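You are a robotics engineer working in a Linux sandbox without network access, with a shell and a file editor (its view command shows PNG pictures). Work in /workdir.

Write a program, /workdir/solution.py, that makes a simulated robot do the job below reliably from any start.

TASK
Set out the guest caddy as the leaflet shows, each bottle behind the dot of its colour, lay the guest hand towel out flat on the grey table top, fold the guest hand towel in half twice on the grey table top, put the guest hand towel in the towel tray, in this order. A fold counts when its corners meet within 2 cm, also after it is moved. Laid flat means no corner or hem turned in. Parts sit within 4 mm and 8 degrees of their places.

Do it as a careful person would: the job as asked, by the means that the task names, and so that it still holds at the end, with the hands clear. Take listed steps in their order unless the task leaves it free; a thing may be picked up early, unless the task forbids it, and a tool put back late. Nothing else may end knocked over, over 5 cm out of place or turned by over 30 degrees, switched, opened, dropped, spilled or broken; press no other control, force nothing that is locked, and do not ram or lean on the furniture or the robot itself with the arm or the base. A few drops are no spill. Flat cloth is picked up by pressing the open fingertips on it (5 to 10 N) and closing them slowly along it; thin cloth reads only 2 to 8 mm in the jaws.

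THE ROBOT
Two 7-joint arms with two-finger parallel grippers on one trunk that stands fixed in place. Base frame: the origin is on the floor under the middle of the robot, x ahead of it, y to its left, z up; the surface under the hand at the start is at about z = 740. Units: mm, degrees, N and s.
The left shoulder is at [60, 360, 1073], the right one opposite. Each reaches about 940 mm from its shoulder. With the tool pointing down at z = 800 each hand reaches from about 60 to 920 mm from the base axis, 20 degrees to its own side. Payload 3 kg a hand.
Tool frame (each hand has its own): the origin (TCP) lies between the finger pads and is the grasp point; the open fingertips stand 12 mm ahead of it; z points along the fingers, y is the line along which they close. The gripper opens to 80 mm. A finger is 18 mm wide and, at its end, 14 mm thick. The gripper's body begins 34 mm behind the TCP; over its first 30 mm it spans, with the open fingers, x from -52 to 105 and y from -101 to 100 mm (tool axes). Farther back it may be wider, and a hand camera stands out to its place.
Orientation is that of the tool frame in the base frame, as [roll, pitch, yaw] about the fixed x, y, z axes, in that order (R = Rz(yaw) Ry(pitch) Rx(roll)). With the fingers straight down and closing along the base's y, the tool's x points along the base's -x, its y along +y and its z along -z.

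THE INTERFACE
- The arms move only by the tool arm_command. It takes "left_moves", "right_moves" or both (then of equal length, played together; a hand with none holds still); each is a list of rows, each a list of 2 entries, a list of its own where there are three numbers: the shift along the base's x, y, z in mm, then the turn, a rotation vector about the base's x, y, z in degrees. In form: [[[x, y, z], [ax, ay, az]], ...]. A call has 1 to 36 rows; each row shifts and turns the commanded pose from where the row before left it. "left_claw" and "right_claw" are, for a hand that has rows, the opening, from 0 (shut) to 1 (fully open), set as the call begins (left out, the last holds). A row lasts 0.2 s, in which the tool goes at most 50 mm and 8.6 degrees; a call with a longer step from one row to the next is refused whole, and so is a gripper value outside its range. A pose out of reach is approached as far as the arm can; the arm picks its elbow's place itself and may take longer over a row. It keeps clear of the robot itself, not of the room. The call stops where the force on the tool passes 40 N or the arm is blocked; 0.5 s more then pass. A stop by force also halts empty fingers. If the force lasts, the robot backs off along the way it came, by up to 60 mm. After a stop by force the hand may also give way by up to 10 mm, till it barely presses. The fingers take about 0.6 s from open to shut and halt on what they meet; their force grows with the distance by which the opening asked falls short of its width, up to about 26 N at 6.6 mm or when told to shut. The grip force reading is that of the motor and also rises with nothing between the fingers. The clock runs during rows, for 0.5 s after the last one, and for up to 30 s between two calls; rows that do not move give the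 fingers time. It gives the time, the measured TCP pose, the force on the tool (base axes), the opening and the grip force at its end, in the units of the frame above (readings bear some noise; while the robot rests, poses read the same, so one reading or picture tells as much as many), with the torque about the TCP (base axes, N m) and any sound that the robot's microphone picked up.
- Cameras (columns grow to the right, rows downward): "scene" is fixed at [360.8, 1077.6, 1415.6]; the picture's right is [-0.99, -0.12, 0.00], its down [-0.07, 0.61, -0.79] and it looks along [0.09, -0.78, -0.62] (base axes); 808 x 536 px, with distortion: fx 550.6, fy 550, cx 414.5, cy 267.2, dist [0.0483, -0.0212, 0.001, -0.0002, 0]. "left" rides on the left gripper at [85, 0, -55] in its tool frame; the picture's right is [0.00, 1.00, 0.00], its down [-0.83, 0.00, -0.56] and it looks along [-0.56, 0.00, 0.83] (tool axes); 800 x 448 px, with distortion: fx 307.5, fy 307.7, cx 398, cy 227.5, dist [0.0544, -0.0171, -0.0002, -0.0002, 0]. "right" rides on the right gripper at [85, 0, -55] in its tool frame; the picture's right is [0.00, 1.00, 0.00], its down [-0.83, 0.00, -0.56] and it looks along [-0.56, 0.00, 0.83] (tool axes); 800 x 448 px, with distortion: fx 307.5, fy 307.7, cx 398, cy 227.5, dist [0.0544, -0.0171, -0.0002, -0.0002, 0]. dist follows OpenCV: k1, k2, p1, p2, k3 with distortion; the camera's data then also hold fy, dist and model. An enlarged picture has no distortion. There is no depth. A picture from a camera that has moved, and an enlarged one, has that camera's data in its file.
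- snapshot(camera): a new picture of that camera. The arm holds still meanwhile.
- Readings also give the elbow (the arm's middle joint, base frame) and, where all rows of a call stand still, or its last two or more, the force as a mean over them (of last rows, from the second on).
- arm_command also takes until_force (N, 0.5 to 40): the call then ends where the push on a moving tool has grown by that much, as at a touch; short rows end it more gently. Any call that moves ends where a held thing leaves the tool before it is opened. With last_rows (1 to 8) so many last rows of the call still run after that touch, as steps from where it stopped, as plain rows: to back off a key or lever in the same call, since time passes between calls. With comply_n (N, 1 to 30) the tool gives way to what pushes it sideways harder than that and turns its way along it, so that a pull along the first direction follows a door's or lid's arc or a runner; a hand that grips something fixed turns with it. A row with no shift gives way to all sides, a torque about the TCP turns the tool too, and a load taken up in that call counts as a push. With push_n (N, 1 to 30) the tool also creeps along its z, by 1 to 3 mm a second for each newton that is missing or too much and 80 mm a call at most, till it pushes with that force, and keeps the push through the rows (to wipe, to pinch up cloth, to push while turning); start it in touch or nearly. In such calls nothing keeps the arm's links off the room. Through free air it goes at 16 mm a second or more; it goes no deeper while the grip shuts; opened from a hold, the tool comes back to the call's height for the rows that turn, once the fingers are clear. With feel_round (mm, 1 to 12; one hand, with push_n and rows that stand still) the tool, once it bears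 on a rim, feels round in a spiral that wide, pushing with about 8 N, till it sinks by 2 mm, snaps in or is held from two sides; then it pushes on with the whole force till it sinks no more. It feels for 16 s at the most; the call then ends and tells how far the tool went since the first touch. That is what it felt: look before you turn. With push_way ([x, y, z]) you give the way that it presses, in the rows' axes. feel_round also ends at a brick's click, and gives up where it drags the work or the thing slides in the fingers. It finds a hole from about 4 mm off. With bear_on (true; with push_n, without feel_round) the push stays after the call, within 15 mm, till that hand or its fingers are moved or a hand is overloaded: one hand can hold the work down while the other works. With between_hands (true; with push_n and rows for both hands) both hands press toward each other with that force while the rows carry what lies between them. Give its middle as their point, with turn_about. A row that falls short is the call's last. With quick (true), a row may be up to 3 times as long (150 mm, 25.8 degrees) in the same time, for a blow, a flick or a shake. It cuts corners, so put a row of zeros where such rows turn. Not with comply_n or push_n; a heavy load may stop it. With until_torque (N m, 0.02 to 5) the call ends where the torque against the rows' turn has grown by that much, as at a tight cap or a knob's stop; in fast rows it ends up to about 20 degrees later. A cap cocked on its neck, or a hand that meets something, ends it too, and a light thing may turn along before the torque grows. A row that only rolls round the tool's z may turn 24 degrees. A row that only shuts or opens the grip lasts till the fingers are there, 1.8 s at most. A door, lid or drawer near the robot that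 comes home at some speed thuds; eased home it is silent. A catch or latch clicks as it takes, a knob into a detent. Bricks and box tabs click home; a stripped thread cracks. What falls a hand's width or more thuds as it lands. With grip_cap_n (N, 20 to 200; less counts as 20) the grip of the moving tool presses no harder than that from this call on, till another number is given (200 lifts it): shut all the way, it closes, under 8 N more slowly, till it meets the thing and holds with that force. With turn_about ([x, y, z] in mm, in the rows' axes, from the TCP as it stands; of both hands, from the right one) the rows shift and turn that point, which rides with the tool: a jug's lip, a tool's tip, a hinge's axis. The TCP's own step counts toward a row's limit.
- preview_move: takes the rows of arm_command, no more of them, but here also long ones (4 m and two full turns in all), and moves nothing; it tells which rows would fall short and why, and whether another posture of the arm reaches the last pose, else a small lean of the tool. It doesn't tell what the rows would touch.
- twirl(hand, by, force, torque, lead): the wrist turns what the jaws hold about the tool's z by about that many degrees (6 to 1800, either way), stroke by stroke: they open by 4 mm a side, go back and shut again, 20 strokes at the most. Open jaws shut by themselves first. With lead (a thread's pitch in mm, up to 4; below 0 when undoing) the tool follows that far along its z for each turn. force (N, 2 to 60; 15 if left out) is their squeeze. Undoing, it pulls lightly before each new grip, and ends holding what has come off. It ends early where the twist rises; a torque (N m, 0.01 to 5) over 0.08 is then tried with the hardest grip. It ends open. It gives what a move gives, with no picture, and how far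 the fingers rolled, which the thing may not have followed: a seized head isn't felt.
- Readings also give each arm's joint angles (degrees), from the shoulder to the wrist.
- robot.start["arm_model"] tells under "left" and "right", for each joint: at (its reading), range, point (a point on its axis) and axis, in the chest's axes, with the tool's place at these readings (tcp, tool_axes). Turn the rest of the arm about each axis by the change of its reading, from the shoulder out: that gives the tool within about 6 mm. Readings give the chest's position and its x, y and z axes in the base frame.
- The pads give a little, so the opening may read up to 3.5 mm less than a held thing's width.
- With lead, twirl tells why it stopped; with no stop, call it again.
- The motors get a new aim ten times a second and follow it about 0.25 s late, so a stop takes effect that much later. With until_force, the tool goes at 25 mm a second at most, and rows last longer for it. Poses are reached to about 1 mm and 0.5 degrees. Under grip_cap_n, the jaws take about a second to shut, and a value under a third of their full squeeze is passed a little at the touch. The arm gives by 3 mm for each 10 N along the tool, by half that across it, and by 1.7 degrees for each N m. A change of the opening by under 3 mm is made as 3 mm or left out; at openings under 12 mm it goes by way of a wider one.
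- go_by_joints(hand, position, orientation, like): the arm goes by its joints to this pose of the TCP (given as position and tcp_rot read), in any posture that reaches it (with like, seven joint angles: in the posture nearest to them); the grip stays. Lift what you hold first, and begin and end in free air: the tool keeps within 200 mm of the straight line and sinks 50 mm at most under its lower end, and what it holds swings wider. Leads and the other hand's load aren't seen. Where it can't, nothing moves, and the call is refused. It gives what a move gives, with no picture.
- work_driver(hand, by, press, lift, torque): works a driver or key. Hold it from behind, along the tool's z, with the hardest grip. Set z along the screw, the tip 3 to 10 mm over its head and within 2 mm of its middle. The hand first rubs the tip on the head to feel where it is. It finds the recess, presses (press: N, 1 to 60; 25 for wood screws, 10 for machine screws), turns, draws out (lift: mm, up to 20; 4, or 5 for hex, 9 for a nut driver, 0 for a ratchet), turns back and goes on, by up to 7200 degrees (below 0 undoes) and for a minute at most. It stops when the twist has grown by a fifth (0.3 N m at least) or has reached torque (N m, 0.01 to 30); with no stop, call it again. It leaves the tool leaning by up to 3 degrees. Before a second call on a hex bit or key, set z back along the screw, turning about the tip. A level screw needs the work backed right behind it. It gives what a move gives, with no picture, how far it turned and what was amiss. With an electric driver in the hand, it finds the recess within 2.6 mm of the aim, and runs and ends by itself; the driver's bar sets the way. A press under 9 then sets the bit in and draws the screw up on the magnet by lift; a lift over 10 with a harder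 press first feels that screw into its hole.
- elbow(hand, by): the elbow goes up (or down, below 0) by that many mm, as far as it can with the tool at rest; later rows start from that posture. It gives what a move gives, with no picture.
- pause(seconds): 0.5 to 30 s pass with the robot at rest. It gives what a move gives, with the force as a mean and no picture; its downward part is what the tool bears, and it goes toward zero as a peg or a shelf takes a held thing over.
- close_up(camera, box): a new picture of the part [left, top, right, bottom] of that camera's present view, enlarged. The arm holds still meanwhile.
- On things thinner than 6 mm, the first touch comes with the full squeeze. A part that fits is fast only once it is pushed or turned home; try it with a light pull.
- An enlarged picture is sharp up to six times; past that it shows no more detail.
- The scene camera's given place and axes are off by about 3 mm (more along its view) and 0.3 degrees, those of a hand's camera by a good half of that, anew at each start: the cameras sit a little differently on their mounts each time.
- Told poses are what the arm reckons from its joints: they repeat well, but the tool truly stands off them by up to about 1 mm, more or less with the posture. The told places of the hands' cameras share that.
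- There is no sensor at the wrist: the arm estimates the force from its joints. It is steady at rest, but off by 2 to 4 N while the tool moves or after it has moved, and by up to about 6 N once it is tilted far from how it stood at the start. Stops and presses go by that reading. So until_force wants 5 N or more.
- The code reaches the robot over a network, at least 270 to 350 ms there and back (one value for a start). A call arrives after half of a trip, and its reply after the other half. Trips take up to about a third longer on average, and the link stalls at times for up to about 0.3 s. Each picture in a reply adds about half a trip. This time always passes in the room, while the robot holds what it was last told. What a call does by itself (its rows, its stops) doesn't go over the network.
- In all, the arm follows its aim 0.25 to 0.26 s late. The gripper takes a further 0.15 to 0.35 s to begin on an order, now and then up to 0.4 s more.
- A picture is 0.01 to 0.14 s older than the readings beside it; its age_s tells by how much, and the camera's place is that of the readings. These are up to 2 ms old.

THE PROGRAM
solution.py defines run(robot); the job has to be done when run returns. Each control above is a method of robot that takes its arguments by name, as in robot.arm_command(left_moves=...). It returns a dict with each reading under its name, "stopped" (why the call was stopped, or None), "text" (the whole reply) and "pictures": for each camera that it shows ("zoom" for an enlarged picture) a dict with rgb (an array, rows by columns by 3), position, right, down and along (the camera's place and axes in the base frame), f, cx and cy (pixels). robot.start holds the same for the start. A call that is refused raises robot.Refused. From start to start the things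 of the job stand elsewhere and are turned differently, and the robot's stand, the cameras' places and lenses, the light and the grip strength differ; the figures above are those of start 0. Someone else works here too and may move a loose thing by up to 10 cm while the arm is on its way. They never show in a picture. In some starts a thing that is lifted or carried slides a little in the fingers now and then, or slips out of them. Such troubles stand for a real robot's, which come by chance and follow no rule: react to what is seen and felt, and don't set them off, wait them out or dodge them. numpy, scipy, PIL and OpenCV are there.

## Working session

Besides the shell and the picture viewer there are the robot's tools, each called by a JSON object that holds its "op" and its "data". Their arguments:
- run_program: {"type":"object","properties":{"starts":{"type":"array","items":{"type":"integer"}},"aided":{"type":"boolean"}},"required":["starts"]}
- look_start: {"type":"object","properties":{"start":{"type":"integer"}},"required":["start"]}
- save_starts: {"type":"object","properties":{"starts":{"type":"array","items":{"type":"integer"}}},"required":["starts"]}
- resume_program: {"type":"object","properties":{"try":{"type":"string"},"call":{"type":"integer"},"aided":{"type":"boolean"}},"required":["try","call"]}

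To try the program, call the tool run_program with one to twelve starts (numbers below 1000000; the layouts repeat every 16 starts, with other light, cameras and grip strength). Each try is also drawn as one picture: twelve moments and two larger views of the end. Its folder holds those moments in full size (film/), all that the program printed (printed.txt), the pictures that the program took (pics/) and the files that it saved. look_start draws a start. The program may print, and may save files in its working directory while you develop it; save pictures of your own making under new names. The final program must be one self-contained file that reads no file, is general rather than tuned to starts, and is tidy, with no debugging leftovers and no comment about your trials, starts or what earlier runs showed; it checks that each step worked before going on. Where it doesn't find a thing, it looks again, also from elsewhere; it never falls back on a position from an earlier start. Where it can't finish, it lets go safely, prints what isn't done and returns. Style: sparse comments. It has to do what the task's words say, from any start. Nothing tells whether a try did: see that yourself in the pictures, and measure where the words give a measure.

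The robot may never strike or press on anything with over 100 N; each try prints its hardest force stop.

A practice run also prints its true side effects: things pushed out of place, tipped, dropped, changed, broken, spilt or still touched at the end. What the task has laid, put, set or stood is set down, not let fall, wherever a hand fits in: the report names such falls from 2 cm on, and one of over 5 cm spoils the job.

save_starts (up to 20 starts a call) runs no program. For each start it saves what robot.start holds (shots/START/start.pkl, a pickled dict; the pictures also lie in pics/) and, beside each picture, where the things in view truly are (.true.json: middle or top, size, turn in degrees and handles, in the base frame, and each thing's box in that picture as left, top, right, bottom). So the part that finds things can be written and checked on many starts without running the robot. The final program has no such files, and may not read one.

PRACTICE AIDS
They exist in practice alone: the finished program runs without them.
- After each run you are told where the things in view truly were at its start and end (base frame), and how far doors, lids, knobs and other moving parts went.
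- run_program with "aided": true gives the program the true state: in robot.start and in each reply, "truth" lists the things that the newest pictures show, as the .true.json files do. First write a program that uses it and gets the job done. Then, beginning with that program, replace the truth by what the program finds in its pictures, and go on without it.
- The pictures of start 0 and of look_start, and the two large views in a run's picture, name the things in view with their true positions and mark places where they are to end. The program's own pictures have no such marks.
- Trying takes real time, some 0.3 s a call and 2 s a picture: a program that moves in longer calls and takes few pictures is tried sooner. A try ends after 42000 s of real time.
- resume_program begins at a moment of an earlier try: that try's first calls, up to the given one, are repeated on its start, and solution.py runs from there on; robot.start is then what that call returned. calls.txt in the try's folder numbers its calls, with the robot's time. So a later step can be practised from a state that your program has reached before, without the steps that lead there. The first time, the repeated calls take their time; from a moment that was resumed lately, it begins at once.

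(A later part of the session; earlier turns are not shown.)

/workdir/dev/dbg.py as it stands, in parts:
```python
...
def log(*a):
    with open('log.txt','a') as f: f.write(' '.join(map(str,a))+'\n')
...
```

```bash
cd /workdir/runs; cat > /tmp/s42.sh <<'EOF'
for n in "$@"; do echo "== $n"; grep -vE "gauge|TRIM|shift|STOP.*force on the tool changed|drop lean|choose_site|even_out|PREVIEW" /workdir/runs/$n/log.txt | sed -E 's/ \[\(\[.*\)\]//; s/pinch -> //; s/, 7([0-9][0-9])\]/|\1]/g; s/, /,/g' | cut -c1-150; done
EOF
bash /tmp/s42.sh 042_start208 042_start209 042_start210
```

```text
== 042_start208
12 25.7 look a0.29 [186,179,193,233] [[486,194|43],[562,260|43],[552,345|43],[307,329|44]] 0.29 809.0
   hems 23:4.8 3-:6.7 23:6.9 23:6.9
25 55.1 True  L1/1 d34 gap[4.2,4.5] pitch[24,12] at[[529,343],[326,328]] 
   lay sure
27 63.2 draw_taut 110.00 -> 117.71   
35 91.5 look a0.99 [408,292,414,297] [[788,132|43],[778,428|43],[374,428|43],[375,145|43]] 1.0 751.0
46 113.8 True  L1/1 d34 gap[4.8,5.1] pitch[6,-6] at[[387,416],[389,159]] 
52  sight 25 [[-2,1],[0,1]] jaw [[[13,-1,11]],[[11,1,14]]] [4.5,4.5]
59 131.8 ERR1 0 [-50,9,20] [-54,12,18]
63 144.8 look a0.51 [207,300,209,305] [[611,115|43],[582,406|43],[532,415|63],[557,127|61]] 0.51 769.0
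   hems --:3.9 --:5.8 0-:6.1 01:6.5
74 170.6 False  L2/1 d48 gap[0.0,3.8] pitch[6,0] at[[589,140],[565,384]] 
77 181.0 look a0.51 [205,304,204,300] [[599,119|43],[560,412|43],[512,415|67],[543,125|65]] 0.51 767.0
   hems --:3.3 01:5.3 --:5.8 --:6.1
86 202.0 True  L2/1 d48 gap[3.8,3.8] pitch[0,6] at[[577,143],[541,389]] 
   lay sure
88 207.5 draw_taut 115.78 -> 124.79   
  STOP 90 214.3 stopped in row 13 (right hand): the held thing left the tool; the commanded pose is now the measured one
94 230.3 put_down -> False   
96 234.2 look a0.39 False [[621,218|43],[768,304|43],[398,172|66],[578,324|59]] 0.38 788.0
   hems 1-:6.3 -1:6.4 1-:7.0 --:7.2
106 261.0 True  L1/1 d34 gap[4.8,4.2] pitch[18,0] at[[530,231],[746,311]] 
   lay short
108 268.2 draw_taut 110.00 -> 117.50   
117 297.1 look a0.48 [162,370,193,298] [[538,439|43],[407,427|62],[489,187|77],[480,177|43]] 0.47 807.0
   hems -0:5.3 -0:6.2 --:7.2 -0:7.4
126 320.4 True  L1/1 d34 gap[4.5,4.5] pitch[18,0] at[[578,175],[528,420]] 
   lay sure
129 328.0 draw_taut 115.25 -> 132.16   
136 354.8 look a0.82 [298,313,291,383] [[347,428|43],[643,444|43],[649,76|43],[470,167|59]] 0.82 776.0
   hems 10:3.5 0-:5.4 1-:5.9 -1:5.9
145 376.3 True  L1/1 d34 gap[2.9,3.2] pitch[6,0] at[[360,410],[372,151]] 
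   lay sure
147 383.4 draw_taut 120.77 -> 132.46   
154 409.2 look a0.77 False [[380,432|46],[628,434|43],[607,82|43],[468,58|64]] 0.74 778.0
   hems --:5.0 -0:5.3 3-:5.4 0-:5.5
163 431.7 True  L1/1 d34 gap[2.9,7.7] pitch[24,0] at[[668,149],[633,421]] 
   lay short
165 439.1 draw_taut 122.00 -> 136.76   
173 464.9 look a0.55 [171,394,186,415] [[538,480|43],[458,442|48],[380,144|48],[526,72|43]] 0.53 780.0
   hems -0:6.0 --:6.1 --:6.2 -0:6.9
182 485.9 True  L1/1 d34 gap[6.1,4.5] pitch[0,0] at[[566,89],[527,460]] 
   lay short
185 498.0 draw_taut 122.00 -> 188.76   
192 521.6 look a0.80 [251,404,231,423] [[402,525|77],[592,479|51],[600,91|43],[440,137|49]] 0.76 792.0
   hems 2-:5.9 --:6.1 -2:6.8 0-:6.9
201 542.9 True  L1/1 d34 gap[3.5,4.8] pitch[-6,12] at[[591,112],[637,346]] 
   lay sure
203 548.6 draw_taut 110.71 -> 118.25   
211 575.4 look a0.74 [297,289,269,293] [[570,444|43],[495,379|48],[379,150|44],[623,176|43]] 0.72 793.0
   hems 2-:5.8 --:5.9 -2:6.2 2-:6.4
right hand would fall short: row 9,10,11,12 (row 9: the arm would meet the other arm; short by 
223 605.2 True  L1/1 d34 gap[4.2,3.5] pitch[18,0] at[[392,162],[621,177]] 
   lay sure
225 611.8 draw_taut 110.00 -> 117.53   
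234 646.6 look a1.00 [418,293,412,299] [[793,414|46],[765,120|43],[359,154|43],[378,446|46]] 1.0 748.0
245 670.4 True  L1/1 d34 gap[2.9,2.9] pitch[6,-6] at[[389,432],[371,172]] 
251  sight 25 [[0,0],[0,0]] jaw [[[4,0,-12]],[[16,0,-2]]] [2.9,2.9]
267 706.3 False  L2/1 d48 gap[15.4,0.0] pitch[6,-6] at[[571,402],[615,174]] 
271 710.3 ERR1 0 [-43,6,2] [32,34,0]
274 721.5 look a0.52 [221,278,205,304] [[592,414|43],[601,118|43],[633,152|43],[549,420|45]] 0.52 770.0
   hems --:3.8 --:5.9 --:6.3 20:6.8
283 743.6 True  L2/1 d48 gap[3.8,3.5] pitch[24,0] at[[608,165],[573,390]] 
   lay sure
285 750.0 draw_taut 110.00 -> 115.16   
289 766.3 GIVEUP time
289 766.3 DONE False
== 042_start209
10 20.3 look a0.32 False [[708,-6|43],[769,61|43],[714,187|43],[489,79|51]] 0.32 819.0
   hems 23:5.2 3-:6.6 3-:6.9 -3:7.0
19 41.9 True  L1/1 d34 gap[5.1,3.6] pitch[0,24] at[[688,175],[502,81]] 
   lay sure
21 49.2 draw_taut 110.00 -> 124.61   
28 74.5 look a0.96 [411,292,403,299] [[842,-74|43],[831,222|43],[424,211|43],[438,-53|43]] 0.97 762.0
39 96.2 True  L1/1 d34 gap[4.6,4.8] pitch[6,0] at[[436,199],[453,-57]] 
45  sight 25 [[1,1],[0,-1]] jaw [[[13,-1,-1]],[[-2,1,8]]] [4.6,4.8]
59 128.5 True  L2/1 d48 gap[5.9,6.3] pitch[6,0] at[[586,206],[587,-34]] 
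72 152.2 True  L2/1 d48 gap[6.3,6.3] pitch[6,0] at[[579,210],[587,-31]] 
78 160.7 ERR1 0 [-31,14,2] [7,21,17]
81 171.2 look a0.51 [208,299,208,305] [[602,-75|43],[604,219|43],[573,233|45],[609,-54|60]] 0.51 767.0
   hems --:3.9 --:5.9 --:6.4 --:7.4
90 193.3 True  L2/1 d48 gap[5.3,6.3] pitch[0,6] at[[592,-48],[584,196]] 
95 208.3 look a0.49 [204,306,190,302] [[603,-68|43],[582,227|43],[554,243|43],[608,-35|58]] 0.51 770.0
   hems --:3.6 --:5.9 --:6.1 0-:7.3
104 230.9 True  L2/1 d48 gap[5.3,6.3] pitch[0,6] at[[587,-41],[563,208]] 
109 245.8 look a0.50 [199,316,191,302] [[602,-62|43],[568,231|43],[555,243|43],[599,-28|56]] 0.5 768.0
   hems --:2.9 --:5.6 0-:5.7 --:5.7
115 262.5 pleat -> True  [10.3] [[527,202,760,0,0,0]] 
122 285.4 shake_out -> None   
127 299.4 look a0.37 [323,87,314,199] [[698,104|44],[477,-78|50],[438,-95|43],[662,77|43]] 0.38 781.0
   hems 20:5.8 23:6.0 --:6.1 --:6.5
136 319.9 True  L1/1 d34 gap[4.8,3.4] pitch[0,0] at[[444,-75],[669,98]] 
   lay sure
139 332.3 draw_taut 122.00 -> 188.41   
146 354.7 look a0.48 False [[499,342|46],[629,119|75],[453,-74|46],[716,14|43]] 0.48 783.0
   hems 30:5.9 -0:6.0 0-:6.3 3-:6.9
155 376.2 True  L1/1 d34 gap[3.8,4.0] pitch[6,0] at[[699,25],[501,321]] 
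   lay sure
157 387.7 draw_taut 122.00 -> 187.33   
164 411.3 look a0.86 [310,398,241,397] [[474,321|51],[749,289|49],[702,-104|43],[468,-72|50]] 0.82 788.0
   hems 03:5.4 32:5.6 -3:5.8 2-:6.0
  STOP 171 429.9 stopped in row 3 (left hand): the held thing left the tool; the commanded pose is now the measured one
173 433.1 True  L1/1 d34 gap[2.9,3.4] pitch[0,0] at[[484,305],[483,-55]] 
   lay sure
175 445.2 draw_taut 122.00 -> 185.92   
182 469.0 look a0.85 [304,397,246,400] [[478,317|46],[750,292|49],[708,-102|50],[468,-74|48]] 0.84 782.0
   hems 03:5.5 32:5.5 -3:5.7 0-:6.3
191 489.6 True  L1/1 d34 gap[3.8,3.2] pitch[0,0] at[[488,297],[483,-55]] 
   lay sure
193 501.1 draw_taut 122.00 -> 188.14   
201 528.7 look a0.94 [286,395,294,402] [[483,323|48],[744,314|49],[756,-88|43],[463,-73|46]] 0.93 790.0
   hems 32:3.2 03:5.0 10:5.7 -3:5.7
210 549.1 True  L1/1 d34 gap[3.6,3.2] pitch[0,0] at[[490,303],[476,-53]] 
   lay sure
212 560.2 draw_taut 122.00 -> 188.28   
219 582.8 look a0.88 [290,393,260,402] [[481,327|48],[745,312|49],[726,-89|43],[469,-67|45]] 0.86 789.0
   hems 32:5.1 03:5.2 -3:5.6 10:6.0
228 604.6 True  L1/1 d34 gap[3.8,3.2] pitch[0,0] at[[488,307],[482,-47]] 
   lay sure
230 616.0 draw_taut 122.00 -> 188.37   
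237 640.1 look a0.90 [289,395,268,401] [[483,326|48],[748,313|49],[734,-89|43],[470,-69|46]] 0.88 788.0
   hems 32:4.5 03:4.9 -3:5.6 10:5.6
246 661.7 True  L1/1 d34 gap[3.6,3.2] pitch[0,0] at[[490,305],[483,-49]] 
   lay sure
248 672.8 draw_taut 122.00 -> 188.34   
256 699.3 look a0.92 [286,396,279,403] [[482,328|49],[747,314|49],[738,-89|43],[462,-68|45]] 0.9 786.0
   hems 32:4.0 03:4.7 10:5.1 0-:5.7
265 720.5 True  L1/1 d34 gap[3.4,3.2] pitch[0,0] at[[489,308],[474,-49]] 
   lay sure
267 732.4 draw_taut 122.00 -> 188.05   
271 746.0 GIVEUP time
271 746.0 DONE False
== 042_start210
10 18.5 look a0.32 [246,191,192,201] [[572,-74|43],[634,4|43],[595,107|43],[361,25|48]] 0.31 814.0
   hems 23:5.1 3-:6.5 23:6.8 3-:7.1
19 39.0 True  L1/1 d34 gap[4.8,4.4] pitch[0,24] at[[570,97],[377,26]] 
   lay sure
21 47.2 draw_taut 110.00 -> 126.95   
29 77.8 look a0.99 [408,296,415,296] [[790,-64|43],[777,231|43],[371,231|43],[375,-59|46]] 0.99 751.0
40 98.5 True  L1/1 d34 gap[4.4,4.8] pitch[0,0] at[[384,218],[387,-44]] 
46  sight 25 [[1,-1],[0,0]] jaw [[[13,-1,13]],[[13,1,12]]] [4.4,4.8]
60 129.1 True  L2/1 d48 gap[6.1,12.6] pitch[0,0] at[[534,221],[534,-19]] 
66 136.7 ERR1 1 [-2,7,7] [-3,17,7]
69 147.4 look a0.51 [206,309,205,300] [[555,-58|43],[557,236|43],[555,243|50],[552,-41|50]] 0.51 761.0
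81 172.2 True  L2/2 d56 gap[6.8,9.9] pitch[6,24] at[[545,-35],[360,-32]] 
87  sight 25 [[-4,0],[-4,1]] jaw [[[9,1,12],[-1,8,-21]],[]] [6.5,8.8]
94 198.7 look a0.26 [207,165,210,146] [[553,236|70],[557,237|43],[555,247|48],[547,255|59]] 0.26 783.0
96 201.5 INSP table [7,22] [[-2,10,8],[-10,18,19],[-4,-1,30]] 21 [207,165,210,146] low [-2,18] [2,2]
105 215.8 True  L4/1 d44 gap[3.1] pitch[0] at[[530,216]] 
110 224.9 look a0.26 [207,162,210,148] [[563,237|71],[565,232|43],[564,243|48],[555,251|59]] 0.27 780.0
112 227.7 INSP table [5,17] [[-1,11,8],[-10,19,19],[-2,5,31]] 21 [207,162,210,148]
112 227.7 ERR2 True 16.8 [[-1,11,8],[-10,19,19],[-2,5,31]] 21
114 230.5 look a0.26 [207,162,210,148] [[563,237|71],[565,232|43],[564,243|48],[555,251|59]] 0.27 780.0
118 235.5 look a0.26 [207,162,211,147] [[563,237|71],[565,232|43],[564,243|48],[555,251|59]] 0.27 780.0
127 252.6 True  L4/4 d66 gap[15.3] pitch[0] at[[534,198]] 
133 267.4 transfer -> True   
135 271.0 look a0.26 [210,158,208,154] [[681,431|65],[674,433|49],[668,442|54],[666,447|65]] 0.28 789.0
137 274.5 INSP tray [1,17] [[-5,10,14],[-7,15,25],[7,-3,25]] 22 [210,158,208,154]
137 274.5 TRAY True 16.4 [[-5,10,14],[-7,15,25],[7,-3,25]] 22
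137 274.5 DONE True
140 281.3 look a0.27 [211,159,209,155] [[681,431|65],[674,433|49],[668,442|54],[666,447|65]] 0.28 789.0
   hems --:7.1 --:7.7 --:7.9 --:8.3
149 298.0 True  L4/4 d66 gap[17.7] pitch[0] at[[652,392]] 
155 314.3 transfer -> True   
155 314.3 unfold -> True   
157 318.1 look a0.26 [212,156,203,152] [[597,190|56],[582,203|43],[584,212|49],[585,213|59]] 0.27 780.0
   hems --:7.4 --:7.7 --:7.9 --:8.2
166 332.2 True  L4/2 d60 gap[7.1] pitch[0] at[[532,189]] 
169 340.5 unfold -> None   
173 354.0 look a0.42 False [[572,-115|43],[595,175|43],[598,181|49],[560,-111|66]] 0.42 779.0
   hems 02:4.2 -2:5.9 0-:6.9 --:7.0
182 373.2 True  L1/1 d34 gap[5.4,8.2] pitch[0,0] at[[560,-100],[584,164]] 
   lay short
185 380.1 draw_taut 122.00 -> 134.54   
192 403.7 look a0.37 False [[484,-58|92],[484,99|48],[496,217|49],[470,-61|94]] 0.36 794.0
   hems --:5.1 --:6.1 --:6.5 --:6.7
201 425.7 True  L1/1 d34 gap[6.5,9.9] pitch[0,0] at[[433,207],[402,-55]] 
   lay short
204 433.1 draw_taut 122.00 -> 136.36   
212 457.6 look a0.48 [221,342,159,298] [[533,-131|61],[617,147|43],[484,231|43],[490,-63|48]] 0.47 792.0
   hems 01:3.5 01:5.9 0-:6.3 --:6.7
218 474.2 pleat -> True  [4.4] [[508,27,756,0,0,0]] 
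222 482.0 drag -> True   
225 493.2 look a0.34 [202,245,173,197] [[541,-131|45],[651,41|43],[548,131|43],[508,-105|48]] 0.34 803.0
   hems -1:7.1 2-:7.1 2-:7.5 --:7.7
  STOP 232 512.9 stopped in row 3 (left hand): the held thing left the tool; the commanded pose is now the measured one
234 516.0 True  L1/1 d34 gap[4.8,5.1] pitch[6,6] at[[530,122],[422,-85]] 
   lay short
237 529.7 draw_taut 110.00 -> 188.79   
244 551.9 look a0.62 [336,395,168,298] [[537,-125|43],[682,131|43],[448,322|76],[613,105|48]] 0.61 793.0
   hems 01:3.2 1-:5.6 -1:5.9 0-:6.0
250 568.5 pleat -> True  [3.1] [[544,37,758,0,0,0]] 
254 576.7 drag -> True   
256 579.4 look a0.53 [288,327,181,254] [[542,-157|43],[684,26|43],[518,205|44],[570,-74|48]] 0.53 782.0
   hems --:5.3 12:5.4 1-:5.7 --:6.2
262 596.5 pleat -> True  [15.0] [[546,-31,760,0,0,0]] 
266 604.0 drag -> True   
269 615.5 look a0.44 [241,328,196,197] [[531,-176|43],[646,-21|43],[557,127|45],[546,-130|49]] 0.45 778.0
   hems --:5.7 --:6.0 2-:6.2 1-:6.4
278 637.1 True  L1/1 d34 gap[5.8,11.6] pitch[0,12] at[[460,79],[374,-138]] 
   lay short
280 645.1 draw_taut 110.00 -> 132.46   
288 670.0 look a0.31 [65,394,61,406] [[456,-113|43],[550,167|43],[454,255|79],[484,42|48]] 0.3 798.0
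   hems --:4.9 01:5.2 0-:6.4 --:6.7
297 690.6 True  L1/1 d34 gap[5.1,5.8] pitch[6,0] at[[406,174],[417,-80]] 
   lay short
300 701.5 draw_taut 118.83 -> 160.99   
307 723.6 look a0.70 [276,330,350,269] [[455,-78|43],[534,207|43],[632,327|49],[722,79|48]] 0.69 783.0
   hems 03:4.9 0-:6.0 32:6.3 -0:6.3
317 746.4 True  L1/1 d34 gap[5.1,4.1] pitch[0,0] at[[446,-59],[700,83]] 
   lay sure
319 755.4 draw_taut 122.00 -> 155.56   
323 768.9 GIVEUP time
323 768.9 DONE False
```

```bash
cd /workdir/runs; cat > /tmp/s42b.sh <<'EOF'
for n in "$@"; do echo "== $n"; grep -vE "gauge|TRIM|shift|STOP.*force on the tool changed|drop lean|choose_site|even_out|PREVIEW|sight|INSP|lay s|would fall" /workdir/runs/$n/log.txt | sed -E 's/ \[\(\[.*\)\]//; s/pinch -> //; s/, 7([0-9][0-9])\]/|\1]/g; s/, /,/g; s/ pitch.*//; s/\]\] [01]\.[0-9]+ 7.*/]]/; s/^[0-9]+ //; s/draw_taut [0-9.]+ ->/taut/; s/stopped in row [0-9]+//; s/; the commanded.*//' | cut -c1-130; done
EOF
for n in 211 214 215 217; do bash /tmp/s42b.sh 042_start$n | awk '/^== /{print;next} /DONE|ERR2 False/{p=1} p' | head -48; done
```

```text
== 042_start211
276.6 DONE True
282.2 look a0.26 [210,160,210,150] [[591,571|49],[589,569|68],[580,584|61],[584,581|55]]
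   hems --:6.9 --:7.3 --:7.5 --:7.9
300.4 True  L4/4 d66 gap[16.7]
316.5 transfer -> True   
316.5 unfold -> True   
320.4 look a0.25 [206,157,209,147] [[631,297|43],[628,294|63],[625,312|56],[630,311|49]]
   hems --:6.9 --:7.0 --:7.2 --:7.4
335.8 True  L4/2 d60 gap[7.0]
344.1 unfold -> None   
346.7 look a0.43 [102,306,205,317] [[643,266|43],[580,-21|43],[582,-14|49],[643,277|51]]
   hems 13:3.9 -3:5.9 1-:6.3 -1:6.8
369.8 True  L1/1 d34 gap[7.5,10.2]
377.1 taut 132.94   
406.6 look a0.27 [110,314,113,308] [[544,355|58],[531,68|62],[510,72|68],[528,366|66]]
   hems --:4.0 --:4.6 --:6.1 --:6.2
431.0 True  L1/1 d34 gap[11.2,6.0]
438.8 taut 139.66   
462.8 look a0.39 [155,323,179,299] [[438,367|43],[393,79|53],[332,73|46],[461,109|43]]
   hems 02:5.6 -2:6.3 0-:6.5 2-:7.2
484.8 True  L1/1 d34 gap[4.1,4.2]
496.2 taut 187.88   
519.8 look a0.42 [242,385,246,229] [[475,444|56],[684,356|43],[455,63|43],[679,139|45]]
   hems 23:6.2 -3:6.3 31:6.6 -3:6.6
547.3 True  L1/1 d34 gap[5.4,3.9]
554.0 taut 116.19   
581.6 look a0.65 [280,285,270,305] [[691,380|43],[646,96|45],[515,72|45],[543,365|53]]
   hems --:4.5 --:4.6 --:4.8 --:5.5
  STOP 250 600.6  (left hand): the held thing left the tool
604.1 True  L1/1 d34 gap[5.4,7.8]
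610.8 taut 130.78   
639.9 look a0.56 [252,314,210,298] [[462,368|70],[499,79|66],[648,47|44],[695,341|44]]
   hems 23:3.1 2-:5.8 -3:5.8 3-:6.5
663.3 True  L1/1 d34 gap[4.8,4.6]
669.2 taut 129.29   
697.2 look a0.98 [411,292,406,299] [[809,362|48],[800,66|43],[400,74|45],[402,361|55]]
721.7 True  L1/1 d34 gap[4.9,4.2]
755.1 True  L2/1 d48 gap[4.9,4.9]
779.3 True  L2/1 d48 gap[5.3,4.9]
787.5 ERR1 1 [-3,9,7] [6,20,9]
787.5 GIVEUP time
787.5 DONE False
== 042_start214
313.6 DONE True
324.8 look a0.25 [208,155,208,146] [[725,435|49],[733,429|67],[727,447|61],[728,445|55]]
   hems --:7.0 --:7.3 --:7.5 2-:7.6
  STOP 168 338.9  (left hand): the held thing left the tool
342.2 True  L4/4 d66 gap[17.4]
357.5 transfer -> True   
357.5 unfold -> True   
361.3 look a0.25 [208,152,207,147] [[615,148|43],[625,129|61],[625,151|53],[624,153|48]]
   hems --:7.6 --:7.9 --:8.0 --:8.1
375.9 True  L4/2 d60 gap[11.1]
383.8 unfold -> None   
396.7 look a0.34 False [[625,108|43],[576,-184|48],[576,-189|66],[578,-171|68]]
   hems 20:5.6 30:6.0 0-:6.5 2-:7.6
416.3 True  L1/1 d34 gap[7.8,5.0]
430.0 taut 173.10   
461.0 look a0.63 [275,392,101,396] [[474,277|43],[712,172|43],[469,-150|46],[402,-111|44]]
   hems 21:4.5 10:5.1 2-:5.5 03:5.5
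  STOP 220 477.8  (right hand): the held thing left the tool
481.8 True  L1/1 d34 gap[3.1,5.9]
492.9 taut 187.64   
515.3 look a0.80 [295,376,250,420] [[720,283|73],[447,261|47],[449,-112|46],[656,-112|43]]
   hems -1:4.5 01:5.4 1-:5.4 12:5.6
535.4 True  L1/1 d34 gap[3.1,4.8]
543.4 taut 142.33   
570.7 look a0.81 [294,341,306,329] [[712,167|43],[418,166|46],[418,-116|43],[640,-93|43]]
   hems 01:3.4 --:4.8 -0:5.4 1-:5.5
590.6 True  L1/1 d34 gap[5.0,4.8]
597.6 taut 130.68   
621.8 look a0.99 [411,293,411,297] [[411,160|43],[417,-130|44],[827,-130|43],[821,168|43]]
643.1 True  L1/1 d34 gap[3.4,4.2]
674.2 True  L2/1 d48 gap[6.1,5.0]
696.7 True  L2/1 d48 gap[10.9,6.7]
705.0 ERR1 0 [-22,15,10] [5,16,5]
714.9 look a0.50 [207,311,200,302] [[589,174|53],[607,-116|48],[602,-132|43],[611,159|43]]
   hems --:3.0 --:5.3 --:6.1 --:6.9
734.1 True  L2/1 d48 gap[5.0,12.2]
738.7 GIVEUP time
738.7 DONE False
== 042_start215
322.7 DONE True
330.3 look a0.26 [210,153,209,152] [[730,487|71],[721,489|49],[715,494|53],[729,502|52]]
   hems --:6.6 --:7.1 --:7.8 --:8.0
346.4 True  L4/4 d66 gap[18.6]
363.4 transfer -> True   
363.4 unfold -> True   
367.4 look a0.26 [207,153,210,151] [[566,237|64],[553,249|43],[549,255|47],[566,254|48]]
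   hems --:7.7 --:8.2 --:8.2 3-:8.6
382.1 True  L4/2 d60 gap[12.6]
390.2 unfold -> None   
392.9 look a0.36 False [[549,-78|43],[564,220|43],[532,-68|58],[550,-85|57]]
   hems 31:4.1 3-:6.0 -1:6.2 -3:6.4
413.6 True  L1/1 d34 gap[7.6,4.4]
426.1 taut 185.37   
458.1 look a0.52 [288,365,116,314] [[637,268|43],[359,321|60],[369,8|46],[386,-23|45]]
   hems 01:5.4 -0:5.6 -3:6.0 --:6.2
489.1 True  L1/1 d34 gap[3.6,4.0]
498.2 taut 124.59   
523.7 look a0.91 [414,291,359,299] [[374,257|44],[368,-28|60],[702,-90|43],[785,197|43]]
   hems 23:2.9 30:4.8 -0:5.6 0-:5.6
  STOP 241 552.1  (left hand): the held thing left the tool
555.0 True  L1/1 d34 gap[3.2,2.8]
567.7 taut 187.49   
595.7 look a0.89 [286,397,277,398] [[398,-13|44],[673,-22|43],[679,376|49],[403,375|44]]
   hems 01:4.7 23:5.2 1-:5.9 3-:6.0
617.3 True  L1/1 d34 gap[4.6,4.6]
625.5 taut 129.74   
650.6 look a1.00 [411,294,414,298] [[356,263|43],[356,-21|43],[769,-31|43],[763,265|46]]
671.8 True  L1/1 d34 gap[3.6,4.4]
705.5 True  L2/1 d48 gap[12.6,5.2]
727.9 True  L2/1 d48 gap[9.6,5.4]
735.3 ERR1 0 [-9,7,11] [22,10,3]
735.3 GIVEUP time
735.3 DONE False
== 042_start217
292.4 ERR2 False 29.1 [[0,10,9],[0,-4,13],[-20,-4,24]] 24
295.3 look a0.25 [207,154,207,144] [[536,134|64],[556,138|43],[556,148|49],[556,134|53]]
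   hems --:7.0 --:7.5 --:7.6 --:7.6
310.2 True  L4/2 d60 gap[9.9]
319.6 unfold -> None   
333.2 look a0.35 [109,300,229,211] [[445,-187|43],[549,89|43],[443,-187|64],[463,-185|55]]
   hems 31:5.3 31:5.9 1-:6.7 1-:7.5
354.3 True  L1/1 d34 gap[8.6,4.8]
365.9 taut 174.93   
388.1 look a0.64 [271,403,148,334] [[655,167|43],[422,294|43],[355,-105|43],[401,-139|46]]
   hems 01:5.3 12:5.8 -0:6.0 -2:6.0
408.7 True  L1/1 d34 gap[5.3,4.6]
417.0 taut 129.58   
441.9 look a1.00 [409,296,415,298] [[361,-115|48],[357,180|47],[766,188|44],[775,-111|43]]
461.9 True  L1/1 d34 gap[3.0,4.4]
479.5 ERR1 0 [-19,7,10] [-13,23,18]
491.4 look a0.52 [196,306,213,308] [[541,-90|61],[552,190|54],[571,183|44],[554,-113|43]]
   hems --:3.7 32:5.6 3-:5.7 --:5.9
510.9 True  L2/1 d48 gap[4.9,3.6]
516.4 taut 125.46   
540.9 look a0.98 [417,290,408,296] [[327,-94|43],[354,191|43],[769,158|45],[732,-138|44]]
560.1 True  L1/1 d34 gap[4.8,4.8]
577.4 ERR1 0 [2,18,8] [3,16,6]
586.8 look a0.51 [190,313,209,308] [[545,-97|49],[566,197|52],[564,179|44],[542,-113|43]]
   hems --:3.9 31:4.4 --:5.9 -1:6.0
606.9 True  L2/1 d48 gap[6.5,5.5]
620.0 look a0.51 [183,316,208,305] [[533,-92|49],[560,201|46],[556,181|43],[540,-113|43]]
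   hems --:3.0 31:4.5 --:5.6 --:5.9
639.1 True  L1/1 d34 gap[5.3,5.3]
645.7 taut 130.78   
673.4 look a0.53 [200,301,223,298] [[552,-102|43],[524,194|43],[535,163|43],[511,-133|43]]
   hems --:3.2 01:3.6 --:5.7 -0:5.7
693.4 True  L2/1 d48 gap[7.4,12.5]
711.3 look a0.52 [195,300,215,296] [[555,-102|43],[531,193|43],[541,162|43],[517,-132|43]]
   hems --:3.1 01:3.8 --:5.7 --:6.1
731.4 True  L2/1 d48 gap[13.3,5.5]
735.8 GIVEUP time
735.8 DONE False
```

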